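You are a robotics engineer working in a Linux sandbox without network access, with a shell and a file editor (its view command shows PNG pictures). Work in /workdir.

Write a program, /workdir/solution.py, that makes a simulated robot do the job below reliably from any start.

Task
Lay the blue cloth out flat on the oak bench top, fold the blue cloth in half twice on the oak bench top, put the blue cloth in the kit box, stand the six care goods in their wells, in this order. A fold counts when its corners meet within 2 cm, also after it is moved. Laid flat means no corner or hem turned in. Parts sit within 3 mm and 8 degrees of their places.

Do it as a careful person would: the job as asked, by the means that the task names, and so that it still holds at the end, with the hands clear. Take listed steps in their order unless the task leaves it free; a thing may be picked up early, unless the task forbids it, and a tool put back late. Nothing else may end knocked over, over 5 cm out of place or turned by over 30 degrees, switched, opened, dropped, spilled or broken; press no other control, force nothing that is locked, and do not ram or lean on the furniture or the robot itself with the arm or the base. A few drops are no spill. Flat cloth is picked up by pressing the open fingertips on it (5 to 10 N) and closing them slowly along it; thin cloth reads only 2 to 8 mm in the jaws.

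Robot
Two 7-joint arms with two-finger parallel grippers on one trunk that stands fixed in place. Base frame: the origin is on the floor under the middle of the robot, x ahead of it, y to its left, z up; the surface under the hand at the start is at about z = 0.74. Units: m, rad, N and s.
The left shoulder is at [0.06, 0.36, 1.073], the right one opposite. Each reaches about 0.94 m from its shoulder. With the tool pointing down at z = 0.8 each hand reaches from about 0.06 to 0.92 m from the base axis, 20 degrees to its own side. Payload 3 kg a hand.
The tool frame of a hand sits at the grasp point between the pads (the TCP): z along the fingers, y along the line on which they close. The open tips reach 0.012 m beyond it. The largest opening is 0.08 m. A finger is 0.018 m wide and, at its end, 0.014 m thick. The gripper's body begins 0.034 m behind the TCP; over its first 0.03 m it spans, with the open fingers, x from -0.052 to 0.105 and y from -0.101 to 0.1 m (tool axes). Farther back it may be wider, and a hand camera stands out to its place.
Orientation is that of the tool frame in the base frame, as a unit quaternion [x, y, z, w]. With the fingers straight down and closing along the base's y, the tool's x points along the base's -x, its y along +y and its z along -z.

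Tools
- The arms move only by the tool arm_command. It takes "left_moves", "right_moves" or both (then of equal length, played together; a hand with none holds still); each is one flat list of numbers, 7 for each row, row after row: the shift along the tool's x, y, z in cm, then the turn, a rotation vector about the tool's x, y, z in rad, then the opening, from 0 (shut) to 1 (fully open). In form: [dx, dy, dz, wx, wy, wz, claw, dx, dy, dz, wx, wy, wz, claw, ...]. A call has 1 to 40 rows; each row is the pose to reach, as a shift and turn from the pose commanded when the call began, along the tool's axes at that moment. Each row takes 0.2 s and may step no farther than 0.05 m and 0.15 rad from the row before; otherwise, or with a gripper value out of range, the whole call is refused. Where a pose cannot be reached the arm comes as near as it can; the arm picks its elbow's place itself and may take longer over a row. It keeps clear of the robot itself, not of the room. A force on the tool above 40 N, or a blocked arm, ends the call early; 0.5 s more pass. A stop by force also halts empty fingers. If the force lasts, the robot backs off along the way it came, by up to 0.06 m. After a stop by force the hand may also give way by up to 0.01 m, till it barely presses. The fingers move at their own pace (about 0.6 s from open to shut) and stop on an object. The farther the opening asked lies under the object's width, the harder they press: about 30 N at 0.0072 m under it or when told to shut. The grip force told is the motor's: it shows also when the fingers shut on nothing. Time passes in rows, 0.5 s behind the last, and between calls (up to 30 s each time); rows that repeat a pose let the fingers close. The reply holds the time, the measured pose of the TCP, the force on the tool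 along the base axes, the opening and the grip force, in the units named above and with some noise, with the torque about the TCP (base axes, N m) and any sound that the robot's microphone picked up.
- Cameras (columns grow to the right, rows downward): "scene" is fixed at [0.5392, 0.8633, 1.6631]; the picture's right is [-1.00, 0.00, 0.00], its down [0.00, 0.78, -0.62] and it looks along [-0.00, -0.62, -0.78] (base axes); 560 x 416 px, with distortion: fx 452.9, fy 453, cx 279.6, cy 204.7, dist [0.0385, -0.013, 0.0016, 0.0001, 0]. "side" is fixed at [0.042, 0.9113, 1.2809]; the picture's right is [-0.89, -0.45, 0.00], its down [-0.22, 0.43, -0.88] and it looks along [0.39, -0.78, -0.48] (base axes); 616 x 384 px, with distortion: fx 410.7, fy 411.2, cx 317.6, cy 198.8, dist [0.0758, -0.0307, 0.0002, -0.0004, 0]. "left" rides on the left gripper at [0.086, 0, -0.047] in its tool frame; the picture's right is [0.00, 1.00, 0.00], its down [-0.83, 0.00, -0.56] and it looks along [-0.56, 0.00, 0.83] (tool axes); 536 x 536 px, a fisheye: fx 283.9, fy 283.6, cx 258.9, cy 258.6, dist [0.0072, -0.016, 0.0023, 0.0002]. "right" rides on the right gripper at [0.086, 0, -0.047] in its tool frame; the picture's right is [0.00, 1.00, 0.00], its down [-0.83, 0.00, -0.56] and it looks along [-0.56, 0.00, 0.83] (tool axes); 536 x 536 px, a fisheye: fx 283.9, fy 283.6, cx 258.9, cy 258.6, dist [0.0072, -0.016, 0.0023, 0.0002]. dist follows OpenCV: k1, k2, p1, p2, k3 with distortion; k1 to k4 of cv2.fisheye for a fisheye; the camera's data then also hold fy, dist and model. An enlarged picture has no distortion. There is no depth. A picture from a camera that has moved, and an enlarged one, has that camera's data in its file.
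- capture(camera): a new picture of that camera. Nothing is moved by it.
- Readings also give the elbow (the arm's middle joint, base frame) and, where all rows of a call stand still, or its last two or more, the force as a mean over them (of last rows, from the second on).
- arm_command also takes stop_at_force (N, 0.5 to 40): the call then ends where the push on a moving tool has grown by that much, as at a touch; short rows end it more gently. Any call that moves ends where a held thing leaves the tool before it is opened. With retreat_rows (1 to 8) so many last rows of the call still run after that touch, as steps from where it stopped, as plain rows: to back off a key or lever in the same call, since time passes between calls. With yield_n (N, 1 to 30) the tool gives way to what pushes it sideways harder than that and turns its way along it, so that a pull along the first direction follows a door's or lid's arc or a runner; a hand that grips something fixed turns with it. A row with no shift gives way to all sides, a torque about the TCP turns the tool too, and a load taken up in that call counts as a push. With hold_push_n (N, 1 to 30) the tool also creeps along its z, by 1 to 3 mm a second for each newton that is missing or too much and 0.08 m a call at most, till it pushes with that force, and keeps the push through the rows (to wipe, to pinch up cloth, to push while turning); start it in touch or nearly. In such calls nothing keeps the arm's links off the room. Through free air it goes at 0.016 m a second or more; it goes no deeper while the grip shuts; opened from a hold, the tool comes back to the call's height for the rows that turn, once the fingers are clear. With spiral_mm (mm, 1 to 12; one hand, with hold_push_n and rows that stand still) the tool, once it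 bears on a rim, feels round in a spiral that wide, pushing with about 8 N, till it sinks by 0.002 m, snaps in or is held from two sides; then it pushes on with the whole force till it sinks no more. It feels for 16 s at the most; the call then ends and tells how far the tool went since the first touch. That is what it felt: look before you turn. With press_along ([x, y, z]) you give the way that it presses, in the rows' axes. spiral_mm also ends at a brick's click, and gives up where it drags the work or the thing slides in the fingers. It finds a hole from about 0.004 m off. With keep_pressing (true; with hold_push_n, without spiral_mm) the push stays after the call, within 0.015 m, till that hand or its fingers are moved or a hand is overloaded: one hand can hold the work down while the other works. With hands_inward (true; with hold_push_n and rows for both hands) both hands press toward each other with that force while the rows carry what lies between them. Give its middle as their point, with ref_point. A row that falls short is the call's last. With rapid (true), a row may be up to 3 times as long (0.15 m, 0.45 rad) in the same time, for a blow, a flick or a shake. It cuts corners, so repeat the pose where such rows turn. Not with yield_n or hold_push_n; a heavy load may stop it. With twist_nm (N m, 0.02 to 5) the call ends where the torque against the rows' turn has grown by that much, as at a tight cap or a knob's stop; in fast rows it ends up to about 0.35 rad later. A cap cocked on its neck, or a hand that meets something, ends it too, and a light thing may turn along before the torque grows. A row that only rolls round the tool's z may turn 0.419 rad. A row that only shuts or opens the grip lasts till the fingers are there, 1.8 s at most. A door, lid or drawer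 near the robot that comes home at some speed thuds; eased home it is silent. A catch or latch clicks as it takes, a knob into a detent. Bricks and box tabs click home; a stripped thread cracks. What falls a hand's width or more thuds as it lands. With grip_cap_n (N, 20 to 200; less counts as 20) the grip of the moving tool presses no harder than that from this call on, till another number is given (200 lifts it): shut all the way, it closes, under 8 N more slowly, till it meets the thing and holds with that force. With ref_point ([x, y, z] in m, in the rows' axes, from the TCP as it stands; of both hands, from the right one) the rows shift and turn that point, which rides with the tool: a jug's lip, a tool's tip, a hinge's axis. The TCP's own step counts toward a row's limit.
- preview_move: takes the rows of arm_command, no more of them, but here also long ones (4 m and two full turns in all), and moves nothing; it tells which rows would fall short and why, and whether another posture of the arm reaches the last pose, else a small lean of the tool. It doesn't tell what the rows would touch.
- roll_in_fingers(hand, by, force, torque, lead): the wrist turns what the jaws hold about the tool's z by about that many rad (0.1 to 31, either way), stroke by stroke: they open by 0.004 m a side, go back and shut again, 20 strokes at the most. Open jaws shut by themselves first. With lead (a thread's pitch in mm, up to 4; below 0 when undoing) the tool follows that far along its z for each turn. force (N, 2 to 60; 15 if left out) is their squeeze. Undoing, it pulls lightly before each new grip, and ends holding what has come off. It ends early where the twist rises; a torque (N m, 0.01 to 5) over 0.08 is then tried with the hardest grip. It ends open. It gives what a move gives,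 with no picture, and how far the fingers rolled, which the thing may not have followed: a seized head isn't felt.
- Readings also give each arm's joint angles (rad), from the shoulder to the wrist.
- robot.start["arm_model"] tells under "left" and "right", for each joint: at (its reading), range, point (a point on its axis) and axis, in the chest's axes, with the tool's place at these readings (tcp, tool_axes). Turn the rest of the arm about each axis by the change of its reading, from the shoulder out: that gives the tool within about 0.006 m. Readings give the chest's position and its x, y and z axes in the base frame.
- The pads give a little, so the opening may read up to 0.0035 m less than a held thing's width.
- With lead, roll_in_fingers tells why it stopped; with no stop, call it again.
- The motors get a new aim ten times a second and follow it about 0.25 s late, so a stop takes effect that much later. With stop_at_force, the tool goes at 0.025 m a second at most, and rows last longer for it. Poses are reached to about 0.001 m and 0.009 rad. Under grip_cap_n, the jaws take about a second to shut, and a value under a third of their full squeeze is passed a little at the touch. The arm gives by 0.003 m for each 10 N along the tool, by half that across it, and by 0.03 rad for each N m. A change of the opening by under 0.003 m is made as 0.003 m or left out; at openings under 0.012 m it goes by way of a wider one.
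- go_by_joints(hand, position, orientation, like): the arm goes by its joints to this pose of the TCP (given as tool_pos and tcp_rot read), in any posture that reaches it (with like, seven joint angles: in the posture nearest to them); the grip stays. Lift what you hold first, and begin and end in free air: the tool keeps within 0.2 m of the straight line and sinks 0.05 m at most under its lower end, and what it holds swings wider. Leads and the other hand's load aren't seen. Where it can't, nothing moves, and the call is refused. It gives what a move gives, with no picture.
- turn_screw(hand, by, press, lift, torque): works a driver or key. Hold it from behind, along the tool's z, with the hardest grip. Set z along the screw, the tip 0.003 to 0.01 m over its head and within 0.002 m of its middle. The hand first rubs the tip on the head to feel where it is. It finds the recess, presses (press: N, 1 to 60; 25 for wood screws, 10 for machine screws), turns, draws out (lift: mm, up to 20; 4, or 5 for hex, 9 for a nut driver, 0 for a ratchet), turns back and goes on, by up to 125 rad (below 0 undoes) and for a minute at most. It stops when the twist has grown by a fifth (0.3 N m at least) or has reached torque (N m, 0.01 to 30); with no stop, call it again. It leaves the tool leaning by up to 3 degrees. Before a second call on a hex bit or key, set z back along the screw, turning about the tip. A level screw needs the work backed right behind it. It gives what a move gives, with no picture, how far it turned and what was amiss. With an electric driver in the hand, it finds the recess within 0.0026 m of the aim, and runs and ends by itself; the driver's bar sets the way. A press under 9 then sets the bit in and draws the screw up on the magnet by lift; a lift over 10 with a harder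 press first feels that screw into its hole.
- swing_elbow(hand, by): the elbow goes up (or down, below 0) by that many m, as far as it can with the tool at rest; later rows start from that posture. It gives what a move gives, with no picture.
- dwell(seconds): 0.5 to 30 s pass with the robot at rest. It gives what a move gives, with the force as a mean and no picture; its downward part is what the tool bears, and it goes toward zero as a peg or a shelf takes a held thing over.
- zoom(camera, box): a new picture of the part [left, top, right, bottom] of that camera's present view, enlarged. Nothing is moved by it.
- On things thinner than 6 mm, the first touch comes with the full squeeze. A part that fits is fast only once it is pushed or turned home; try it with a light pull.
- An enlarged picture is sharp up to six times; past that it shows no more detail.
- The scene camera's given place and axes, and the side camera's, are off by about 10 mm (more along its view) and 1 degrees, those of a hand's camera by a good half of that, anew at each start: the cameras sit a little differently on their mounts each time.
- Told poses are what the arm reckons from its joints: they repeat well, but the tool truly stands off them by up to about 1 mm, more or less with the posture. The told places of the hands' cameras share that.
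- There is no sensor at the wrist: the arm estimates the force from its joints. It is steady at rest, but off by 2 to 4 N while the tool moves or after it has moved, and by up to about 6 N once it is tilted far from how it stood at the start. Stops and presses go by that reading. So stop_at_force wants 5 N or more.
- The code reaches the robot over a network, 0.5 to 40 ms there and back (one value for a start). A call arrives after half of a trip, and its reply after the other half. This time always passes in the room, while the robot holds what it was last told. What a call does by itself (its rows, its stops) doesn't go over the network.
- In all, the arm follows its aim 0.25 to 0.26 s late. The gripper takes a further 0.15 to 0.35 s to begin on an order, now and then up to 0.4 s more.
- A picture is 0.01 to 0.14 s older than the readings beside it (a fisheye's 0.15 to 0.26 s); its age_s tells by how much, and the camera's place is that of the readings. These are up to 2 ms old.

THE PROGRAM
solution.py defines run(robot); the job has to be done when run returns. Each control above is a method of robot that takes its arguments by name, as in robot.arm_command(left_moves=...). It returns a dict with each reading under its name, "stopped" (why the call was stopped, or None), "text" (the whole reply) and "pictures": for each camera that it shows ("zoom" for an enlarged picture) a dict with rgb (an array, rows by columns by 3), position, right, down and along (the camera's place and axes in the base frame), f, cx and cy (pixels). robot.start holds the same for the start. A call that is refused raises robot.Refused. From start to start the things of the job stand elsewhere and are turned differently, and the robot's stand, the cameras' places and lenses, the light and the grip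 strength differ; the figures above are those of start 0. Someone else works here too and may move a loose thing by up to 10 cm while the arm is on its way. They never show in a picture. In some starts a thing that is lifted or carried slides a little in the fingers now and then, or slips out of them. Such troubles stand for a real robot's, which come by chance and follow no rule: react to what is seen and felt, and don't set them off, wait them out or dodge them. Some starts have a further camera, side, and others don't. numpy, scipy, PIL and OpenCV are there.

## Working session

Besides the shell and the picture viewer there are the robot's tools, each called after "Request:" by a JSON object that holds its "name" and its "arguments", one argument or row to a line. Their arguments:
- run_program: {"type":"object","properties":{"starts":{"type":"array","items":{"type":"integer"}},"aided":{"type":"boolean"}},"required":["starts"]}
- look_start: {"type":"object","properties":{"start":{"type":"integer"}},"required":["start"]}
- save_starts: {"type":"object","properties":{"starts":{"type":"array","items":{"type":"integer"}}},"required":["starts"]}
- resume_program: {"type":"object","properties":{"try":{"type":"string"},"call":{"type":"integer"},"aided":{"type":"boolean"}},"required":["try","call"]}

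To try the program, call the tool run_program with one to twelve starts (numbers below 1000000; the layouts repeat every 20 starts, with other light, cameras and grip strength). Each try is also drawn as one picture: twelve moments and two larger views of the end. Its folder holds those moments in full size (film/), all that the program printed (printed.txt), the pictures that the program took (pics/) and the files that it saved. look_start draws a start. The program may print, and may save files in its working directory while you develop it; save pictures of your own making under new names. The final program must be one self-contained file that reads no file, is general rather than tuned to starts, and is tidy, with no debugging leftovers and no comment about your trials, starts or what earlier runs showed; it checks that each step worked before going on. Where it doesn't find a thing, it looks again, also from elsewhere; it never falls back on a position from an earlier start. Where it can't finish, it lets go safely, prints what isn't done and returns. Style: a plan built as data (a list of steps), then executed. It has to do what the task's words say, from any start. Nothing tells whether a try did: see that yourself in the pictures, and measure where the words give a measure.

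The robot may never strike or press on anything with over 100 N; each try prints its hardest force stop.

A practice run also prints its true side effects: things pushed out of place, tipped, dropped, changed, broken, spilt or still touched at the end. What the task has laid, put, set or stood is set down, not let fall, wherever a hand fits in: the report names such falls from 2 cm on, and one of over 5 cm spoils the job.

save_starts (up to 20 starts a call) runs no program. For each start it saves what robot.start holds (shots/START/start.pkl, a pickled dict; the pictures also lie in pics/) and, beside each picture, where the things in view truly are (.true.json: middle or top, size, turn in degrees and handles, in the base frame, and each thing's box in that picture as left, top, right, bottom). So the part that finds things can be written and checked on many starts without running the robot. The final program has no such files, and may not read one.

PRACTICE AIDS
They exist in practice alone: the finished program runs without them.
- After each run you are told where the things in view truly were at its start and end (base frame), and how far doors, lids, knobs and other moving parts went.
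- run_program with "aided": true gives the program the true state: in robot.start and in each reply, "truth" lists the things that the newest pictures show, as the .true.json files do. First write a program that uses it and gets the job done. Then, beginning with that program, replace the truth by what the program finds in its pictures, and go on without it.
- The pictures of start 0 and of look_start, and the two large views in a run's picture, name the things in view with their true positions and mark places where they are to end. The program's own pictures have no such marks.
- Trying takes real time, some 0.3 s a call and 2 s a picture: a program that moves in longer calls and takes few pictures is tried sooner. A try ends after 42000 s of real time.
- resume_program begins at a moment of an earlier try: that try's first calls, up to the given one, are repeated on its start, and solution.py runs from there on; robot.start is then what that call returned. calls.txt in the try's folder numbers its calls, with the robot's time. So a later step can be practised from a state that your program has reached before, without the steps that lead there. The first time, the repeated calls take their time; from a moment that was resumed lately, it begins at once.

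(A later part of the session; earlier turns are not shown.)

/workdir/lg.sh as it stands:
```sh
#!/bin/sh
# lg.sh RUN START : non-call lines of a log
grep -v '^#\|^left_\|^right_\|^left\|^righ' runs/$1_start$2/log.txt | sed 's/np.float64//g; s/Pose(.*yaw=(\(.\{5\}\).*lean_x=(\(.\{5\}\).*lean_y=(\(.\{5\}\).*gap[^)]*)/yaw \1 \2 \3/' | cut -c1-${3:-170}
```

```bash
cd /workdir; sed -n 150,172p src/e_room.py; cat src/f_goods.py
```

```text
        return max(abs(across), -along, along - 0.11) - 0.097

    def by_box(self, xy):
        """Whether a fallen good there may rest on the box, or lean on it."""
        return self.beyond_box(xy) < 0.03

    def floors_at(self, xy):
        """The heights on which a good may stand about there."""
        in_bay = (xy - self.bay) @ unit(self.box_heading()) < BAY_SIDE / 2
        inside = [BENCH_Z + 0.005, BENCH_Z + 0.012] if in_bay else [WELL_FLOOR_Z, INSERT_Z]
        return [BENCH_Z] * int(self.beyond_box(xy) > -0.008) + inside * int(self.beyond_box(xy) < 0.003)

    def floor_under(self, good, point):
        """The height down to which the fingers may go at this point on the axis of a fallen good."""
        posts = self.posts(but=good)
        tops = posts[(norm(posts[:, :2] - point[:2]) < 0.015) & (posts[:, 3] < point[2] + 0.004), 3]
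        seen = point[2] - good.width / 2 + 0.002
        raised = self.by_box(point[:2]) and seen > tops.max(initial=BENCH_Z) + 0.005
        return seen if raised else tops.max(initial=BENCH_Z)

    def posts(self, but=None):
        """Everything that stands on the bench, as upright posts."""
        rows = [[*xy, good.width / 2, BENCH_Z + good.height + 0.004 * (good in self.seated)]

# ---------------------------------------------------------------- handling the goods

HOVER_Z = 0.88
GENTLY = 0.025                  # m a row, with a good in the fingers
PITCHES = (0, -0.1, -0.2, -0.32, -0.45, -0.56, 0.15, 0.3, 0.45, 0.56)
YAWS = np.arange(-2.5, 2.51, 0.2)       # from the middle of the wrist's range

# span: of the good between the fingers; height: of the TCP over the floor; across: from the yaw to a lying good's axis
Hold = namedtuple("Hold", "good span height pitch across", defaults=(None,))


def standing_holds(good):
    """On the body, yet high enough for the fingertips to clear the box."""
    return [Hold(good, good.width, max(0.035, good.height - 0.030) + 0.007 * abs(pitch), pitch) for pitch in PITCHES]


def lying_holds(good):
    """By the sides, or by the ends."""
    return [Hold(good, good.height if quarter % 2 else good.width, max(good.width / 2, 0.0145) + 0.004 * abs(pitch),
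                 pitch, quarter * np.pi / 2)
            for quarter, pitch in product(range(4), (0, -0.2, 0.2, -0.4, 0.35, -0.55, 0.45, -0.7))]


def raising_holds(good):
    """A slanting hold on a lying good, and the same hold once the good stands: the hand leans as far as it can."""
    height = min(good.width / 2 + 0.009, 0.025)
    lying = np.arctan2(0.034, 0.052) + np.arcsin((height - 0.0015) / np.hypot(0.034, 0.052))
    upright = np.pi / 2 - lying - 0.05
    from_foot = max(0.105 * np.sin(upright) - 0.034 * np.cos(upright) + 0.003, 0.035)
    return Hold(good, good.width, height, -lying, 0.0), Hold(good, good.width, from_foot, upright)


def pose_for(hold, xy, floor, yaw):
    yaw = wrap(yaw, middle_yaw("right", xy))
    return pitched(xy, floor + hold.height, yaw, hold.pitch, min(hold.span + 0.016, FULL_GAP))


def comes_down_to(pose):
    return in_reach("right", pose) and in_reach("right", pose._replace(z=CLEAR_Z))


class Goods:
    """Picks the care goods up with the right hand and sets them down again."""

    def __init__(self, arms, room):
        self.arms, self.room = arms, room
        self.hold = None            # how the last good was gripped
        self.missed = []            # the poses in which a grip has failed since then

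    def misses_like(self, pose):
        return sum(norm(np.subtract(pose, other)[:6] * [12, 12, 0, 0.5, 1, 1]) < 0.17 for other in self.missed)

    def best_pose(self, options, xy, floor, axis=UP):
        """Of these holds and yaws for a good at xy, the roomiest and plainest: its pose, the hold and the room."""
        middle, posts = middle_yaw("right", xy), self.room.posts(but=options[0][0].good)
        posts = posts[(norm(posts[:, :2] - xy) < 0.16) & (np.abs(posts[:, 3] - floor) > 0.001)]
        rated = []
        for hold, yaw in options:
            pose = pose_for(hold, xy, floor, yaw)
            if comes_down_to(pose):
                free = clearance(pose, posts, self.arms.walls)
                cost = (0.012 * abs(hold.pitch) + 0.001 * abs(pose.yaw - middle + 0.6) + 0.2 * hold.span
                        + 0.004 * self.misses_like(pose) + 0.015 * np.abs(turned(axis[:2], -yaw)).min())
                rated.append((min(free, 0.012) - cost - (free < 0.001), pose, hold, free))
        if not rated:
            raise Trouble(f"no pose reaches the {options[0][0].good.name}")
        return max(rated, key=lambda option: option[0])[1:]

    def any_yaw(self, holds, xy, floor):
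        return self.best_pose(list(product(holds, middle_yaw("right", xy) + YAWS)), xy, floor)

    def sight_pose(self, pose):
        """A hovering pose, as the given one is turned, with the camera as nearly over it as can be."""
        hover = pose._replace(z=HOVER_Z)
        ahead = 0.13 * np.tan(max(pitch_of(pose) - 0.1, 0.0))
        offset = rotation_of(hover).apply(CAMERA_ON_TOOL)[:2] + ahead * unit(pose.yaw)
        for share in (1.0, 0.7, 0.4):
            moved = shifted(hover, -share * offset)
            if in_reach("right", moved) and clearance(moved, self.room.bystanders, self.arms.walls) > 0.015:
                return moved
        return hover

    def find(self, good):
        """Looks at the good from close by, aslant and from above, and tells how it stands or lies."""
        arms, room = self.arms, self.room
        for _ in range(3):
            room.overview(good)
            pose, *_ = self.any_yaw(standing_holds(good), room.goods[good], max(room.floors_at(room.goods[good])))
            arms.reach(pose._replace(z=CLEAR_Z), rest=1)
            aslant = arms.look("right")
            unseen = room.look_for_goods([aslant], [good])
            xy = room.goods[good]
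            if not unseen and norm(xy - xy_of(pose)) < 0.03:
                arms.go({"right": [self.sight_pose(shifted(pose, xy - xy_of(pose)))]}, rest=1)
                placement = locate([aslant, arms.look("right")], good, xy, room.floors_at(xy), room.by_box(xy))
                if placement.fit > 0.3:
                    room.goods[good] = middle_of_good(good, placement)[:2]
                    return placement
            self.missed.append(pose)
        raise Trouble(f"the {good.name} was not where it had been seen")

    def hover_over(self, good, placement, pose):
        """Brings the open fingers just over the good; returns the pose, moved to where the good is seen from there."""
        arms = self.arms
        ends = placement.foot[2] + np.array([0, good.height]) * placement.axis[2]
        over = pose._replace(z=ends.max() + good.width / 2 * norm(placement.axis[:2]) + TIP + 0.014)
        if abs(pose.yaw - arms.pose("right").yaw) > 0.6:
            arms.reach(over, rest=1)
        else:
            arms.go({"right": arms.route("right", over)[1:]}, rest=1)
        seen = fit_level([Silhouette(arms.look("right"), good, middle_of_good(good, placement))], placement)
        along, across = turned((seen.foot - placement.foot)[:2], -pose.yaw)
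        sure = 1.0 if stands(placement) else 0.5
        if seen.fit < 0.6 * sure * placement.fit or np.hypot(along * sure, across) > 0.01:
            raise Trouble(f"the {good.name} was not where it had been seen")
        return shifted(pose, turned((0.7 * along * sure ** 2, 0.7 * across), pose.yaw))

    def grip(self, placement, pose, hold):
        arms = self.arms
        self.missed.append(pose)
        pose = self.hover_over(hold.good, placement, pose)
        if stands(placement):
            arms.go({"right": [pose]}, step=0.012, rest=1)
        elif self.lower(pose, arms.pose("right").z) > max(0.006, 0.4 * hold.good.width):
            raise Trouble(f"the fingers do not fit round the {hold.good.name}")
        else:
            arms.move({"right": [pose._replace(z=max(pose.z, arms.pose("right").z + 0.002))]})
        arms.set_gap(["right"], 0.0)
        self.hold = hold
        self.check_hold()
        self.missed = []
        arms.go({"right": [arms.pose("right")._replace(z=CLEAR_Z)]}, step=GENTLY)
        self.check_hold()

    def pick(self, good, placement):
        """Picks the good up as it stands or lies; one that leans, by its sides and nearer its upper end."""
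        middle, slope = middle_of_good(good, placement), placement.axis[2]
        if stands(placement):
            pose, hold, free = self.any_yaw(standing_holds(good), middle[:2], placement.foot[2])
        else:
            point = middle + 0.3 * good.height * slope * placement.axis
            holds = [hold for hold in lying_holds(good) if abs(slope) < 0.2 or hold.span == good.width]
            options = [(hold, heading(placement.axis) - hold.across + askew) for hold in holds
                       for askew in ((0, -0.2, 0.2, -0.4, 0.4) if hold.span == good.width else (0,))]
            pose, hold, free = self.best_pose(options, point[:2], self.room.floor_under(good, point), placement.axis)
        if free < (0.001 if stands(placement) else -0.004):
            raise Trouble(f"there is no room round the {good.name}")
        self.grip(placement, pose, hold)

    def is_holding(self):
        arms = self.arms
        return self.hold and arms.asked_gap["right"] == 0 and -0.007 < arms.gap("right") - self.hold.span < 0.004

    def check_hold(self):
        if not self.is_holding():
            raise Trouble(f"the {self.hold.good.name} is not in the fingers")

    def lower(self, pose, from_z):
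        """Lowers the hand towards the pose until something touches; returns how high above the pose that was."""
        arms = self.arms
        arms.go({"right": [pose._replace(z=from_z)]}, step=GENTLY, rest=1)
        arms.go({"right": [pose._replace(z=from_z)]})
        arms.move({"right": [pose._replace(z=pose.z - 0.001)]}, step=0.0025, rest=1, stop_at_force=6)
        return arms.pose("right").z - pose.z

    def release(self):
        arms, hold = self.arms, self.hold
        pose = arms.pose("right")._replace(gap=min(hold.span + 0.016, FULL_GAP))
        if self.room.clearance(pose, but=hold.good) < 0.003:
            pose = pose._replace(gap=hold.span + 0.009)
        arms.set_gap(["right"], pose.gap)
        arms.go({"right": [pose._replace(z=pose.z + 0.04)]}, step=0.015)
        arms.go({"right": [pose._replace(z=CLEAR_Z)]})
        self.room.goods[hold.good] = xy_of(pose)

    def set_down(self, pose):
        """Carries the held good there, lowers it onto the bench and lets go."""
        pose = pose._replace(z=pose.z - 0.002, gap=0.0)
        self.arms.reach(pose._replace(z=CLEAR_Z), step=GENTLY)
        self.check_hold()
        if self.lower(pose, pose.z + 0.04) > 0.008:
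            self.lower(pose, self.arms.pose("right").z + 0.002)
        self.check_hold()
        self.release()

    def set_aside(self):
        """Sets the held good down beside the box, out of the cloth's way."""
        room = self.room
        spots = np.array(list(product(np.arange(room.edges[0] + 0.05, room.edges[1] - 0.12, 0.01),
                                      np.arange(room.edges[2] + 0.13, room.bay[1] + 0.02, 0.01))))
        xy = self.freest(spots[(norm(spots - room.bay) > 0.15) & (np.abs(norm(spots - SHOULDER["right"][:2]) - 0.55) < 0.19)])
        self.set_down(self.any_yaw([self.hold], xy, BENCH_Z)[0])

    def freest(self, spots):
        """Of these spots, one with room round it."""
        room = self.room
        if not len(spots):
            raise Trouble("there is no free spot in reach")
        posts = room.posts(but=self.hold.good)
        free = (norm(spots[:, None] - posts[:, :2]) - posts[:, 2] + 0.04 * (posts[:, 3] <= BOX_TOP_Z)).min(1)
        return spots[np.argmax(np.minimum(free, 0.10) + 0.3 * np.minimum(spots[:, 0] - room.edges[0], 0.10)
                               + 0.1 * np.minimum(norm(spots - room.bay), 0.22)
                               - 0.02 * norm(spots - room.wells[self.hold.good]))]

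    def set_in_the_open(self, yaws):
        """Sets the held good down left of the box, far out, where the hand can lean most; yaws are from the way out."""
        room, shoulder = self.room, SHOULDER["right"][:2]
        for radius in (0.76, 0.72, 0.68, 0.62, 0.55):
            spots = [xy for xy in shoulder + radius * unit(np.arange(0.3, 0.95, 0.05)).T
                     if room.edges[0] + 0.1 < xy[0] < room.edges[1] - 0.15 and xy[1] > room.bay[1]
                     and room.beyond_box(xy) > 0.12]
            if spots:
                xy = self.freest(np.array(spots))
                options = [(self.hold, yaw) for yaw in heading(xy - shoulder) + np.array(yaws)
                           if comes_down_to(pose_for(self.hold, xy, BENCH_Z, yaw))]
                if options:
                    return self.set_down(self.best_pose(options[:2], xy, BENCH_Z)[0])
        raise Trouble("there is no free spot in reach")

    def raise_up(self, good, placement):
        """Stands a fallen good up; if it does not lie right for that, only lays it down so that it does."""
        lying, upright = raising_holds(good)
        xy = (placement.foot + upright.height * placement.axis)[:2]
        pose = pose_for(lying, xy, BENCH_Z, heading(placement.axis))
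        outward = unit(heading(xy - SHOULDER["right"][:2]))
        if (not self.room.by_box(xy) and placement.axis[:2] @ outward < -0.5 and comes_down_to(pose)
                and self.room.clearance(pose, but=good) > 0.001 and self.misses_like(pose) < 2):
            self.grip(placement, pose, lying)
            self.hold = upright
            self.set_in_the_open((0, -0.4, 0.4))
        else:
            self.pick(good, placement)
            self.set_in_the_open([np.pi + turn - self.hold.across for turn in (-0.5, -0.65, -0.15)])

    def aim_at_well(self, good):
        """Looks at the well and at the good in the fingers; returns the pose that seats the good."""
        arms, room = self.arms, self.room
        for attempt in range(4):
            pose = self.any_yaw([self.hold], room.wells[good], WELL_FLOOR_Z)[0]._replace(gap=0.0)
            arms.reach(self.sight_pose(pose)._replace(z=CLEAR_Z + 0.08 * (attempt % 2)), step=GENTLY, rest=1)
            self.check_hold()
            view, foot = arms.look("right"), arms.pose("right")[:3] - self.hold.height * UP
            moved, held = room.follow_box(view), fit_slide(view, good, foot)
            if held.fit < 0.55:
                raise Trouble(f"the {good.name} has shifted in the fingers")
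            if moved is not None and moved < 0.01 and attempt % 2 == 0:
                return shifted(pose, room.wells[good] - xy_of(pose), max(foot[2] - held.foot[2] - 0.003, 0.0))
        raise Trouble(f"the well of the {good.name} is not to be seen")

    def seat(self, good):
        """Stands the held good in its well, feeling for it if the foot meets the rim."""
        arms = self.arms
        pose = self.aim_at_well(good)
        if self.room.clearance(pose._replace(gap=good.width + 0.009), but=good) < 0.0005:
            raise Trouble(f"there is no room round the well of the {good.name}")
        arms.go({"right": [pose._replace(z=CLEAR_Z)]}, step=GENTLY)
        bottom = pose.z - 0.001
        self.lower(pose._replace(z=bottom), bottom + INSERT_Z - WELL_FLOOR_Z + 0.026)
        for attempt in range(5):
            self.check_hold()
            here = arms.pose("right")
            if here.z - bottom < 0.009:
                self.release()
                self.room.seated.add(good)
                return
            if here.z - bottom < 0.024 and attempt % 2 == 0:
                down = rotation_of(here).inv().apply(-UP)
                arms.move({"right": [here]}, rest=1, hold_push_n=10, spiral_mm=4, press_along=[float(v) for v in down])
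            else:
                self.lower(here._replace(z=bottom), here.z + 0.002)
        raise Trouble(f"the {good.name} did not go into its well")

    def clear_away(self, good):
        """Sets the good aside if it is in the cloth's way."""
        room = self.room
        if good not in room.goods or self.hold and self.hold.good == good:
            room.overview(good)
        if room.in_cloths_way(room.goods[good]):
            self.pick(good, self.find(good))
            self.set_aside()

    def stand_in_well(self, good):
        room = self.room
        for _ in range(5):
            if good in room.seated:
                return
            placement = self.find(good)
            if not stands(placement):
                self.raise_up(good, placement)
            elif norm(room.goods[good] - room.wells[good]) < 0.007 and placement.foot[2] < INSERT_Z - 0.008:
                room.seated.add(good)
            else:
                self.pick(good, placement)
                return self.seat(good)
        raise Trouble(f"the {good.name} does not stay upright")

    def check_all(self):
        """Looks into the box once more, from two sides: no well may be empty and no good elsewhere."""
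        room = self.room
        middle = room.wells_middle()
        views = [room.look_down(middle + [shift, 0], 0.0, 0.28) for shift in (0.03, -0.11)]
        empty = [find_wells(view, middle - 0.12, middle + 0.12)[:, :2] for view in views]
        for good, well in room.wells.items():
            xy = find_good(views, good, room.edges)
            if all((norm(wells - well) < 0.006).any() for wells in empty) or xy is not None and norm(xy - well) > 0.04:
                room.seated.discard(good)
        if len(room.seated) < len(GOODS):
            raise Trouble("not every good stands in its well")

    def let_go(self):
        """Rises, and sets what the fingers hold down on the bench: beside the box, else wherever the hand is."""
        arms = self.arms
        if arms.asked_gap["right"] == 0 and arms.pose("right").z < 0.81 and self.missed:
            arms.set_gap(["right"], self.missed[-1].gap)
        arms.move({"right": [arms.pose("right")._replace(z=max(arms.pose("right").z, CLEAR_Z))]}, step=GENTLY)
        for put_down in (self.set_aside, self.set_down_here):
            if self.hold and arms.asked_gap["right"] == 0 and arms.gap("right") > 0.005:
                with suppress(Trouble):
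                    put_down()

    def set_down_here(self):
        self.lower(self.arms.pose("right")._replace(z=BENCH_Z + self.hold.height), CLEAR_Z)
        self.release()
```

```bash
cd /workdir; cat src/c_find.py; cat dev/hooks.py dev/cyc.py
```

```text
# ---------------------------------------------------------------- finding the wells and the goods

INSERT_Z = 0.7635
WELL_FLOOR_Z = 0.744
WELL_PLAY = 0.0015              # a well is this much wider than its good

# colours: ranges of hue (degrees) and saturation; band and cap: profiles (height, radius) of the part that has
# those colours and of what is above it; mark: a height near the top, and how hue, saturation and value count
# towards telling that end from the other
Good = namedtuple("Good", "name width height colours band cap mark")
PALE, DEEP, DARK = (0, -1, 0), (0, 1, 0), (0, 0, -1)
GOODS = [
    Good("pink polish jar", 0.038, 0.042, ((325, 370, 0.22, 0.62),),
         ((0.002, 0.019), (0.0425, 0.019)), (), (0.036, DEEP)),
    Good("green silk reel", 0.025, 0.046, ((95, 147, 0.28, 1),),
         ((0.004, 0.0116), (0.045, 0.0116)), ((0.045, 0.013), (0.046, 0.013)), (0.046, PALE)),
    Good("purple pearl vial", 0.016, 0.050, ((262, 325, 0.25, 1), (245, 262, 0.33, 1)),
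         ((0.001, 0.0072), (0.044, 0.0072)), ((0.044, 0.0083), (0.050, 0.0083)), (0.047, PALE)),
    Good("yellow wax stick", 0.020, 0.056, ((38, 58, 0.64, 1), (47, 66, 0.5, 1)),
         ((0.002, 0.0093), (0.048, 0.0093)), ((0.048, 0.0105), (0.056, 0.0105)), (0.053, PALE)),
    Good("red dusting brush", 0.014, 0.057, ((-6, 20, 0.58, 1), (-20, -6, 0.64, 1)),
         ((0.002, 0.0057), (0.038, 0.0057)), ((0.038, 0.007), (0.057, 0.007)), (0.051, DARK)),
    Good("teal wash bottle", 0.031, 0.070, ((149, 200, 0.28, 1),),
         ((0.003, 0.0147), (0.049, 0.0147), (0.058, 0.0095)), ((0.058, 0.0095), (0.070, 0.0095)), (0.065, PALE)),
]
UP = np.array([0.0, 0.0, 1.0])
# foot: middle of a good's foot; axis: from there towards its top; fit: how well that agrees with the pictures
Placement = namedtuple("Placement", "foot axis fit", defaults=(UP, 0.0))


def find_wells(view, low, high, grain=0.0004):
    """The empty wells in a part of the bench, narrowest first, as rows of x, y and width."""
    plan = view.plan(low, high, INSERT_Z, grain)
    grey = plan.mean(-1)
    size = int(0.044 / grain) | 1
    rim = cv2.blur(cv2.morphologyEx(grey, cv2.MORPH_CLOSE, np.ones((size, size))), (15, 15))
    dark = (grey < 0.8 * rim).astype(np.uint8)
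    _, labels, stats, centres = cv2.connectedComponentsWithStats(dark)
    wells = []
    for (_, _, w, h, area), centre in zip(stats[1:], centres[1:]):
        width = 2 * grain * np.sqrt(area / np.pi)
        if 0.011 < width < 0.048 and 0.62 < area / max(w, h) ** 2 < 0.86:
            xy = low + grain * centre[::-1]
            xy, width, cream = fit_well(view, xy, width)
            if cream:
                wells.append([*xy, width])
    return np.array(sorted(wells, key=lambda well: well[2])).reshape(-1, 3)


def fit_well(view, xy, width):
    """Fits a circle to where a well's dark meets the cream insert."""
    spokes = unit(np.linspace(0, 2 * np.pi, 48, endpoint=False)).T
    radii = width / 2 + np.arange(-0.003, 0.004, 0.0001)
    fan = view.sample(view.colour, at_height(xy + spokes[:, None] * radii[:, None], INSERT_Z))
    rise = cv2.Sobel(cv2.blur(fan.mean(-1), (7, 1)), -1, 1, 0)
    rim = xy + spokes * radii[np.argmax(rise, axis=1), None]
    fit = least_squares(lambda c: norm(rim - c[:2]) - c[2], [*xy, width / 2], loss="cauchy", f_scale=0.0003).x
    around = fan[:, -1]
    cream = (np.abs(warmth(around) - 0.095) < 0.105) & (around[:, 1] > 0.865 * around[:, 0]) & (around[:, 1] > 70)
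    round_ = np.median(np.abs(norm(rim - fit[:2]) - fit[2])) < 0.0008
    return fit[:2], 2 * fit[2], round_ and cream.mean() > 0.75


def refine_mount(views, sightings, mount):
    """Improves a camera's mount until the six wells fall on the same places in all its views."""
    pixels = [view.pixels(at_height(wells[:, :2], INSERT_Z)) for view, wells in zip(views, sightings)]

    def places(trial):
        for view in views:
            view.remount(trial)
        return np.array([view.places(uv, INSERT_Z) for view, uv in zip(views, pixels)])

    def misses(trial):
        found = places(trial)
        height = np.mean([view.origin[2] for view in views]) - INSERT_Z
        return np.r_[(found - found.mean(0)).ravel() / (0.001 * height), (trial - mount) / 0.003]

    better = least_squares(misses, mount, loss="soft_l1", x_scale=0.003).x
    return better, places(better).mean(0)


def hue_mask(view, good):
    hue, saturation, value = np.moveaxis(view.hsv, -1, 0)
    mask = (value > 25) & np.any([((hue - low) % 360 < high - low) & (saturation > least) & (saturation <= most)
                                  for low, high, least, most in good.colours], axis=0)
    return cv2.morphologyEx(mask.astype(np.uint8), cv2.MORPH_CLOSE, np.ones((3, 3)))


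def sightings_of(view, good):
    """Patches of a good's hue and about its size: the pixel at the middle of each, and how well it fits."""
    _, _, stats, centres = cv2.connectedComponentsWithStats(hue_mask(view, good))
    found, side = [], 2 * good.band[0][1] * good.band[-1][0]
    for area, pixel in zip(stats[1:, cv2.CC_STAT_AREA], centres[1:]):
        ray = view.rays(pixel)
        if area >= 10 and ray[2] < -0.3:
            shown = area * ((BENCH_Z + 0.02 - view.origin[2]) / ray[2] / view.focal[0]) ** 2
            if 0.2 * side * max(norm(ray[:2]), 0.3) < shown < 2.0 * side:
                found.append((pixel, min(shown / side, 1.0)))
    return found


def find_good(views, good, edges):
    """Where most views see this good on the right hand's part of the bench, or None."""
    votes = np.array([[*view.places(pixel, BENCH_Z + good.band[-1][0] / 2), fit]
                      for view in views for pixel, fit in sightings_of(view, good)]).reshape(-1, 3)
    votes = votes[(votes[:, :2] > edges[[0, 2]]).all(1) & (votes[:, :2] < edges[[1, 3]]).all(1)]
    votes = votes[norm(votes[:, :2] - SHOULDER["right"][:2]) < 0.9]
    if not len(votes):
        return None
    weights = votes[:, 2] * (norm(votes[:, None, :2] - votes[:, :2]) < 0.02)
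    return np.average(votes[:, :2], axis=0, weights=weights[np.argmax(weights.sum(1))])


class Silhouette:
    """The patch of a good's hue near a place in one view, to compare with the good as it would look there."""

    RING = unit(np.linspace(0, 2 * np.pi, 20, endpoint=False)).T

    def __init__(self, view, good, near):
        self.view, self.good = view, good
        half = int(0.075 * view.focal[0] / max(norm(near - view.origin), 0.12))
        self.corner = np.int32(view.pixels(near)) - half
        onto = np.c_[np.eye(2), -self.corner]
        self.mask = cv2.warpAffine(hue_mask(view, good) * 255, onto, (2 * half, 2 * half))

    def draw(self, canvas, profile, foot, axis, shade):
        across = np.linalg.svd(axis[None])[2][1:]
        points = np.vstack([foot + height * axis + radius * self.RING @ across for height, radius in profile])
        hull = cv2.convexHull(np.int32((self.view.pixels(points) - self.corner) * 16))
        cv2.fillConvexPoly(canvas, hull, shade, cv2.LINE_AA, 4)

    def overlap(self, foot, axis):
        """How many pixels the patch and the drawn good share, and how many they cover together."""
        good, canvas = self.good, np.zeros_like(self.mask)
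        sunk = INSERT_Z - WELL_FLOOR_Z if foot[2] == WELL_FLOOR_Z else 0.0
        self.draw(canvas, [(max(height, sunk), radius) for height, radius in good.band], foot, axis, 255)
        if good.cap and (self.view.origin - foot) @ axis > good.cap[0][0]:
            self.draw(canvas, good.cap, foot, axis, 0)
        return np.array([cv2.sumElems(join(canvas, self.mask))[0] for join in (cv2.min, cv2.max)]) / 255


def agreement(silhouettes, foot, axis):
    shared, covered = sum(silhouette.overlap(foot, axis) for silhouette in silhouettes)
    return shared / max(covered, 1.0)


def fit_placement(silhouettes, placed, start, steps):
    """The placement that agrees best with the silhouettes; placed(x) gives a foot and an axis."""
    simplex = np.vstack([start, start + np.diag(steps)])
    best = minimize(lambda x: -agreement(silhouettes, *placed(x)), start, method="Nelder-Mead",
                    options=dict(initial_simplex=simplex, xatol=0.05 * max(steps), fatol=0.001, maxfev=250))
    return Placement(*placed(best.x), -best.fun)


def stands(placement):
    return placement.axis[2] > 0.9


def middle_of_good(good, placement):
    return placement.foot + good.height / 2 * placement.axis


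def fit_level(silhouettes, guess):
    """The placement, shifted on its floor."""
    return fit_placement(silhouettes, lambda x: (at_height(x, guess.foot[2]), guess.axis), guess.foot[:2], [0.005] * 2)


def fit_lying(silhouettes, middle, *angles):
    """From a guess at the middle of the band, at the heading of the axis and, if it may lean, at its slope."""
    half = silhouettes[0].good.band[-1][0] / 2

    def placed(x):
        way, slope = np.r_[x[3:] / half, 0.0][:2]
        axis = at_height(unit(way) * np.cos(slope), np.sin(slope))
        return x[:3] - half * axis, axis

    start = np.r_[middle, np.multiply(angles, half)]
    return fit_placement(silhouettes, placed, start, [0.005] * len(start))


def best_of(placements):
    return max(placements, key=lambda placement: placement.fit)


def top_end_first(view, good, lying):
    """The placement of a lying good, turned end for end if its mark shows at the other end."""
    other = Placement(lying.foot + (good.band[0][0] + good.band[-1][0]) * lying.axis, -lying.axis, lying.fit)
    height, weights = good.mark
    patch = 0.001 * np.array(list(product(range(-2, 3), range(-2, 3), [0])))

    def marked(placement):
        return np.median(view.sample(view.hsv, (placement.foot + height * placement.axis + patch)[None]) @ weights)

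    return max(lying, other, key=marked)


def locate(views, good, xy, floors, may_lean):
    """How a good stands on one of these floors near xy, or else how it lies or leans; the last view is from above."""
    middle = at_height(xy, np.mean(floors) + good.width / 2)
    silhouettes = [Silhouette(view, good, middle) for view in views]
    standing = best_of(fit_level(silhouettes, Placement(at_height(xy, z))) for z in floors)
    if standing.fit > 0.75:
        return standing
    ways = np.arange(6) * np.pi / 3
    lying = best_of(fit_lying(silhouettes, middle, way) for way in ways)
    if may_lean:
        leaning = best_of(fit_lying(silhouettes, middle + 0.01 * UP, way, 0.6) for way in ways)
        if leaning.fit > max(lying.fit, standing.fit) + 0.08:
            lying = leaning
    if standing.fit > lying.fit - 0.05:
        return standing
    return lying if stands(lying) else top_end_first(views[-1], good, lying)


def fit_slide(view, good, foot):
    """Where a held good is whose foot ought to be there, if it can only have slid along its axis."""
    silhouettes = [Silhouette(view, good, foot + good.height / 2 * UP)]
    tried = [foot + slide * UP for slide in np.arange(-0.03, 0.008, 0.001)]
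    return best_of(Placement(f, UP, agreement(silhouettes, f, UP)) for f in tried)

# ================= development hooks
import time as _time, pickle as _pickle
_T0=_time.time(); _N=[0,0]; _ARMS=[None]; TAG=['']
_print=print
def log(*a):
    with open('log.txt','a') as f, np.printoptions(precision=4,suppress=True,linewidth=200): _print(*a,file=f)
def truth(name):
    for t in _ARMS[0].readings.get('truth') or []:
        if t['name']==name: return t
_TR={}
_call=Arms.call
def _logged(self,control,**kw):
    _ARMS[0]=self
    try: r=_call(self,control,**kw)
    except Trouble as e:
        log('REFUSED',control,e); raise
    _N[0]+=1
    for t in r.get('truth') or []: _TR[t['name']]=t
    if control in('capture','zoom'):
        _N[1]+=1; cam=kw['camera']; c=truth('blue cloth')
        _pickle.dump({'pic':r['pictures'][cam if control=='capture' else 'zoom'],'cloth':c,'mount':self.mount.get(cam),'truth':r.get('truth'),'st':{k:v for k,v in self.readings.items() if k not in('pictures','text','truth')}},open(f'snap{_N[1]:03d}_{TAG[0]}_{cam}.pkl','wb'))
        log(f'#{_N[0]} snap{_N[1]} {cam} {TAG[0]}',(c.get('own_corners'),c.get('lies_open'),c.get('top_z')) if c else '')
    else:
        hs=[h for h in HANDS if h+'_moves' in kw or kw.get('hand')==h]
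        n=max([len(kw.get(h+'_moves',[]))//7 for h in HANDS])
        msg=f"#{_N[0]} {control if control!='arm_command' else ''} n={n} {({k:v for k,v in kw.items() if 'moves' not in k and k not in('like','position','orientation','press_along')}) or ''} real={_time.time()-_T0:.0f} clk={r.get('clock')}"
        if control=='preview_move': msg+=' '+r['text']
        else:
            for h in hs: msg+=f" {h[0].upper()}={np.round(self.pose(h)[:6],4).tolist()} F={r.get(h+'_force')} o={r.get(h+'_opening')} g={r.get(h+'_gripper_force')} e={r.get(h+'_elbow')[1]} q3={r.get(h+'_joint angles')[2]}"
            if r.get('stopped'): msg+=' STOP '+str(r['stopped'])[:200]
            extra=[l for l in r['text'].split('\n') if any(w in l for w in('short','reach','sound','heard','limit','left the')) and not r.get('stopped')]
            if extra: msg+='\nTEXT '+' | '.join(extra)[:400]
        log(msg)
    return r
Arms.call=_logged
_STARTS={(0.6581,0.2306):0,(0.4804,0.0669):1,(0.483,0.0473):2,(0.5956,0.2632):3,(0.676,0.1743):4,(0.5148,0.1834):5,(0.4802,0.0689):6,(0.5914,0.1984):7,(0.4807,0.2654):8,(0.5423,0.1109):9,(0.6035,0.1539):10,(0.6719,0.0375):11,(0.5235,0.2892):12,(0.5981,0.2269):13,(0.5152,0.0684):14,(0.603,0.1384):15,(0.4085,-0.0387):16,(0.4698,0.2728):17,(0.6165,0.19):18,(0.4077,0.0501):19}
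def start_id(robot):
    p=np.array(robot.start['left_tool_pos'][:2]); return min(_STARTS.items(),key=lambda kv:np.linalg.norm(p-kv[0]))[1]
def thing(robot,name):
    return [t for t in robot.start['truth'] if t['name']==name][0]
def corners(): return np.array(_TR['blue cloth']['own_corners'])
def I(v): return np.int32(np.round(np.array(v)*1000)).tolist()
TRIALS=[dict(rows=4),dict(rows=13),dict(rows=4,force=30),dict(rows=7,off=-.035),dict(rows=7,force=10),dict(rows=7,off=.035)]
FINALS=[dict(rows=13),dict(rows=7,off=.035),dict(rows=4),dict(rows=7,off=-.03)]
_E=[0]
def fold_second(self):
    C,a,L=self.cloth,self.arms,'left'; e=_E[0]+V['k']; _E[0]+=1
    centre,lines=C.shape.middle_lines(); ridge=wrap(heading(min(lines,key=norm)),0,np.pi); u,t=unit(ridge),unit(ridge+np.pi/2)
    c0=corners(); o=np.argsort(c0[:,:2]@t); (Lb,Ub),(Lt,Ut)=[sorted(x,key=lambda i:c0[i,2]) for x in(o[:2],o[2:])]; o=[Ub,Lb,Lt,Ut]; sg=np.array([-1,-1,1,1])
    log('G start idx',*o,'len',I(sg*((c0[o,:2]-centre)@t)),'lat',I((c0[o,:2]-centre)@u),'z',I(c0[o,2]-.74),'top',_TR['blue cloth']['top_z'])
    def stage(tag):
        TAG[0]='g-'+tag; a.look(L); d=corners()[o]-c0[o]
        log('G',tag,'in',I(-sg*(d[:,:2]@t)),'lat',I(d[:,:2]@u),'z',I(corners()[o,2]-.74),'top',_TR['blue cloth']['top_z'],'gap',a.gap(L),'tq',a.readings['left_ft_torque'],'F',a.force(L))
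    def push(g,first):
        poses=C.pinch_one(L,centre+g.get('off',0)*u,ridge,FULL_GAP); p=poses[L]; F=g.get('force',20); log('G variant',g,np.array(p))
        if first: C.come_down(poses); stage('a')
        else: a.go({L:[shifted(a.pose(L),(0,0),.02),shifted(p,(0,0),.02),p]},step=.012)
        a.move({L:[p]},rest=5,hold_push_n=F)
        a.move({L:[p._replace(z=a.pose(L).z,gap=x) for x in np.linspace(p.gap,.028,g['rows'])]},lead=2,rest=4,hold_push_n=F); stage('b'); return poses,p,F
    def close(poses): C.lift(poses,.016,step=.006,rest=1); stage('up'); a.set_gap(poses,0.); stage('c')
    def undo(poses,p,F):
        a.move({L:[p._replace(z=a.pose(L).z,gap=x) for x in np.linspace(a.pose(L).gap,p.gap,4)]},lead=2,rest=4,hold_push_n=F); C.lift(poses,.008,step=.001); stage('undone')
    for n in range(2):
        poses,p,F=push(TRIALS[(2*e+n)%6],n==0)
        if n and V['k']%3==0:
            close(poses); a.set_gap(poses,.026); a.go({L:[p._replace(gap=.026)]},step=.006); a.move({L:[p._replace(gap=.026)]},rest=5,hold_push_n=F)
        undo(poses,p,F)
    g=FINALS[e%4]; poses,p,F=push(g,False); close(poses); C.check_hold(poses)
    way=TO_THE_RIGHT; end=np.array([self.room.bay[0]+g.get('off',0),max(self.room.bay[1]+BAY_SIDE/2+.08,0.)]); start=end-way*.29; turn=-ridge
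    def rel(tag,hung):
        c=corners()[o]; d=c-c[1]; log('G',tag,'len',I(-d[:,2] if hung else d[:,1]),'lat',I(d[:,0]),'y',I(c[:,1]-a.pose(L).y),'z',I(c[:,2]-.74),'GAP',int(1000*norm(c[:,None]-c).max()))
    a.go(C.carry(poses,[(xy_of(p),.17,0),(start,.17,turn)]),step=.025,rest=2); TAG[0]='g-hang'; a.look(L); rel('hang',True)
    a.go(C.carry(poses,[(start,.16,turn),(end-.13*way,.105,turn),(end-.015*way,.03,turn),(end,.021,turn)]),step=.025)
    a.set_gap(poses,.02); C.rise(poses); TAG[0]='see-f2'; s=C.see(end-.06*way); _K[0]-=1; rel('laid',False); report('f2',s)
    tip=max(s.frame,key=lambda xy:xy.sum())
    with suppress(Trouble):
        TAG[0]='g-top'; a.look_from(L,{'right':C.aside('right'),L:view_pose(L,tip,0.,.14,.3)})
        TAG[0]='g-side'; yaw=wrap(-2.36,middle_yaw(L,tip)); a.look_from(L,{L:pitched(tip-.01*unit(yaw),.785,yaw,.1)})
    raise Trouble('again')
Folder.fold_second=fold_second
def run(robot):
    V.update(variant()); a=Arms(robot); plan=make_plan(a); plan=traced(plan[:10]); plan=[s._replace(tries=30) if i>6 else s for i,s in enumerate(plan)]
    try: log('UNDONE',execute(plan))
    except Late: log('LATE')
    a.travel({h:parked(h) for h in HANDS}); a.call('capture',camera='scene'); report('end')
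```

```bash
cd /workdir; ./lg.sh 053 65 200 | grep -v '^SHAPE' | head -120
```

```text
VARIANT topple=3
STEP look over the bench call 0
edges [ 0.2908  0.9871 -0.5388  0.6583] bay [ 0.5536 -0.1181] work [0.55   0.1704]
DOWN [array([0.5679, 0.4149, 0.758 , 0.    ])]
hold {'left': 0.0025}
found pink polish jar stands fit 0.94 err [-1.3 -0.3  0. ] tilt 0 0 yaw -132.0 0
pick pink polish jar [ 0.3867 -0.1593  0.775   0.6363  0.      0.    ] (0.038, 0.035, 0, None)
found pink polish jar stands fit 0.95 err [0.5 1.3 0. ] tilt 0 0 yaw -132.0 0
LYING {'name': 'pink polish jar', 'centre': [0.397, -0.073, 0.759], 'size': [0.038, 0.038, 0.042], 'yaw': 70.0, 'tilt': 90, 'foot_top_z': [0.733, 0.785]}
found green silk reel stands fit 0.91 err [-0.4  0.5  0. ] tilt 0 0 yaw 24.0 0
pick green silk reel [ 0.3296 -0.2285  0.7757  0.7393 -0.0739 -0.0674] (0.025, 0.0357, -0.1, None)
found green silk reel stands fit 0.95 err [0.6 1.5 0. ] tilt 0 0 yaw 24.0 0
TOPPLE stopped on the way: stopped in row 8 (right hand): the arm was blocked (forearm on something outside); the commanded pose is now the measured one
TOPPLE stopped on the way: stopped in row 2 (right hand): the arm was blocked; the commanded pose is now the measured one
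TEXT heard: thud
found yellow wax stick stands fit 0.89 err [-0.3  0.6  0. ] tilt 0 0 yaw 157.0 0
pick yellow wax stick [ 0.4167 -0.3614  0.775   0.2815  0.      0.    ] (0.02, 0.035, 0, None)
found yellow wax stick stands fit 0.94 err [0.4 0.9 0. ] tilt 0 0 yaw 157.0 0
LYING {'name': 'yellow wax stick', 'centre': [0.577, -0.291, 0.774], 'size': [0.02, 0.02, 0.056], 'yaw': 134.0, 'tilt': 90, 'foot_top_z': [0.763, 0.785]}
found red dusting brush stands fit 0.9 err [-0.   0.7  0.5] tilt 0 0 yaw 26.0 0
pick red dusting brush [ 0.49   -0.4283  0.775  -0.6721  0.     -0.    ] (0.014, 0.035, 0, None)
found red dusting brush stands fit 0.91 err [0.4 1.  0.5] tilt 0 0 yaw 26.0 0
LYING {'name': 'red dusting brush', 'centre': [0.52, -0.279, 0.771], 'size': [0.014, 0.014, 0.057], 'yaw': 56.0, 'tilt': 89, 'foot_top_z': [0.762, 0.779]}
found teal wash bottle stands fit 0.79 err [-1.1  0.9  0. ] tilt 0 0 yaw 81.0 0
pick teal wash bottle [ 0.3289 -0.3301  0.7814  0.1963 -0.1962 -0.039 ] (0.031, 0.041400000000000006, -0.2, None)
found teal wash bottle stands fit 0.92 err [1.2 1.4 0. ] tilt 0 0 yaw 81.0 0
LYING {'name': 'teal wash bottle', 'centre': [0.386, -0.265, 0.755], 'size': [0.031, 0.031, 0.07], 'yaw': 70.0, 'tilt': 90, 'foot_top_z': [0.733, 0.777]}
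STEP stand the pink polish jar in its well call 117
found pink polish jar lies fit 0.94 err [ 0.2 -0.5  5.5] tilt 90 90 yaw 70.0 160
pick pink polish jar [ 0.3972 -0.0735  0.759   1.221   0.      0.    ] (0.042, 0.019, 0, 1.5707963267948966)
found pink polish jar lies fit 0.93 err [ 0.  -1.   5.5] tilt 90 90 yaw 70.0 160
release [ 0.7755 -0.0993  0.7603]
found pink polish jar stands fit 0.78 err [-2.3 -2.   2. ] tilt 90 0 yaw 72.0 0
pick pink polish jar [ 0.7717 -0.106   0.775   0.4282  0.      0.    ] (0.038, 0.035, 0, None)
found pink polish jar stands fit 0.73 err [-3.2 -1.4  2. ] tilt 90 0 yaw 72.0 0
FAILED could not stand the pink polish jar in its well: the pink polish jar is not in the fingers
STEP stand the pink polish jar in its well call 154
TEXT heard: thud
found pink polish jar stands fit 0.79 err [-1.5 -0.1  2. ] tilt 90 0 yaw -108.0 0
pick pink polish jar [ 0.6735 -0.1721  0.775  -0.0174  0.     -0.    ] (0.038, 0.035, 0, None)
found pink polish jar stands fit 0.81 err [-0.7  0.4  2. ] tilt 90 0 yaw -108.0 0
follow 0.0007232057072438593
slide 0 fit 0.84
FAILED could not stand the pink polish jar in its well: the pink polish jar did not go into its well
release [ 0.491  -0.3886  0.7757]
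STEP stand the pink polish jar in its well call 194
found pink polish jar stands fit 0.81 err [-2.1  1.2  2. ] tilt 90 0 yaw -88.0 0
pick pink polish jar [ 0.4939 -0.3898  0.775   0.0169  0.      0.    ] (0.038, 0.035, 0, None)
found pink polish jar stands fit 0.86 err [-1.5  1.2  2. ] tilt 90 0 yaw -88.0 0
FAILED could not stand the pink polish jar in its well: stopped on the way: stopped in row 3 (right hand): the held thing left the tool; the commanded pose is now the measured one
STEP stand the pink polish jar in its well call 206
found pink polish jar stands fit 0.81 err [-2.1  1.4  2. ] tilt 90 0 yaw -88.0 0
pick pink polish jar [ 0.4959 -0.3906  0.775   0.0153  0.      0.    ] (0.038, 0.035, 0, None)
found pink polish jar stands fit 0.86 err [-2.1  1.   2. ] tilt 90 0 yaw -88.0 0
follow 0.0008297801050824685
slide -1 fit 0.84
FAILED could not stand the pink polish jar in its well: the pink polish jar did not go into its well
release [ 0.4815 -0.3887  0.7754]
STEP stand the pink polish jar in its well call 246
found pink polish jar stands fit 0.81 err [-0.9  0.5  2. ] tilt 90 0 yaw -89.0 0
pick pink polish jar [ 0.4821 -0.3915  0.775   0.011   0.      0.    ] (0.038, 0.035, 0, None)
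found pink polish jar stands fit 0.86 err [-2.5  0.9  2. ] tilt 90 0 yaw -89.0 0
follow 0.001446359905641968
slide 0 fit 0.84
FAILED could not stand the pink polish jar in its well: the pink polish jar did not go into its well
release [ 0.4716 -0.3888  0.7751]
STEP stand the green silk reel in its well call 286
found green silk reel lies fit 0.92 err [-2.9  0.9  4.5] tilt 55 53 yaw -62.0 -59
pick green silk reel [ 0.4955 -0.2478  0.7788 -0.8228 -0.136   0.1466] (0.025, 0.015300000000000001, -0.2, 0.0)
found green silk reel lies fit 0.91 err [-1.3  2.   4.5] tilt 55 53 yaw -62.0 -59
release [ 0.7743 -0.0988  0.7754]
found green silk reel lies fit 0.95 err [ 3.   1.7 -3.1] tilt 90 90 yaw 77.0 166
pick green silk reel [ 0.7637 -0.1023  0.7615  2.9049  0.8815 -0.2126] (0.025, 0.0215, (-0.9068219195933488), 0.0)
found green silk reel lies fit 0.95 err [-2.   0.6 -3.1] tilt 90 90 yaw 77.0 166
release [ 0.7741 -0.0997  0.7767]
found green silk reel stands fit 0.94 err [-0.5  1.   0. ] tilt 0 0 yaw -23.0 0
pick green silk reel [ 0.7805 -0.097   0.775   0.4354  0.      0.    ] (0.025, 0.035, 0, None)
found green silk reel stands fit 0.93 err [0.3 2.  0. ] tilt 0 0 yaw -23.0 0
follow 0.003518750121999481
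slide 2 fit 0.9
FAILED could not stand the green silk reel in its well: the green silk reel did not go into its well
release [ 0.5913 -0.3992  0.7748]
STEP stand the green silk reel in its well call 381
found green silk reel stands fit 0.94 err [-0.6 -0.2  0. ] tilt 0 0 yaw -45.0 0
pick green silk reel [ 0.5894 -0.4002  0.775   0.0096  0.      0.    ] (0.025, 0.035, 0, None)
found green silk reel stands fit 0.95 err [0.6 1.6 0. ] tilt 0 0 yaw -45.0 0
follow 0.0010456487166396306
slide 2 fit 0.94
release [ 0.5527 -0.293   0.7788]
STEP stand the purple pearl vial in its well call 406
found purple pearl vial stands fit 0.87 err [-0.6  0.6  0. ] tilt 0 0 yaw -66.0 0
pick purple pearl vial [0.4114 0.0356 0.775  0.93   0.     0.    ] (0.016, 0.035, 0, None)
found purple pearl vial stands fit 0.86 err [-0.5  1.7  0. ] tilt 0 0 yaw -66.0 0
FAILED could not stand the purple pearl vial in its well: stopped on the way: stopped in row 5 (right hand): the held thing left the tool; the commanded pose is now the measured one
STEP stand the purple pearl vial in its well call 418
found purple pearl vial lies fit 0.83 err [-0.4  1.   1.1] tilt 90 90 yaw -26.0 -115
pick purple pearl vial [0.3996 0.007  0.7545 1.1285 0.     0.    ] (0.016, 0.0145, 0, 3.141592653589793)
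found purple pearl vial lies fit 0.79 err [1.5 4.2 1.1] tilt 90 90 yaw -26.0 -115
release [ 0.7741 -0.0988  0.7585]
found purple pearl vial lies fit 0.87 err [ 0.6  0.5 -0.9] tilt 90 90 yaw -99.0 172
pick purple pearl vial [ 0.7562 -0.096   0.757   3.0066  0.8237 -0.1119] (0.016, 0.017, (-0.8312188786040475), 0.0)
found purple pearl vial lies fit 0.83 err [-1.8 -0.4 -0.9] tilt 90 90 yaw -99.0 172
release [ 0.7741 -0.1     0.7862]
found purple pearl vial stands fit 0.87 err [-0.8  1.6  0. ] tilt 0 0 yaw 47.0 0
pick purple pearl vial [ 0.7812 -0.0974  0.775   0.4345  0.      0.    ] (0.016, 0.035, 0, None)
found purple pearl vial stands fit 0.79 err [-0.   1.8  0. ] tilt 0 0 yaw 47.0 0
follow 0.013282695577688599
slide 2 fit 0.8
follow 0.0008142269059627609
slide 2 fit 0.76
follow 0.0008921717448661376
slide 2 fit 0.77
FAILED could not stand the purple pearl vial in its well: the purple pearl vial did not go into its well
release [ 0.5914 -0.3993  0.7749]
STEP stand the purple pearl vial in its well call 504
found purple pearl vial stands fit 0.88 err [-0.5  0.9  0. ] tilt 0 0 yaw 27.0 0
pick purple pearl vial [ 0.5905 -0.3991  0.775   0.0118  0.      0.    ] (0.016, 0.035, 0, None)
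found purple pearl vial stands fit 0.82 err [0.3 1.5 0. ] tilt 0 0 yaw 27.0 0
follow 0.008701301404841506
slide 3 fit 0.79
```

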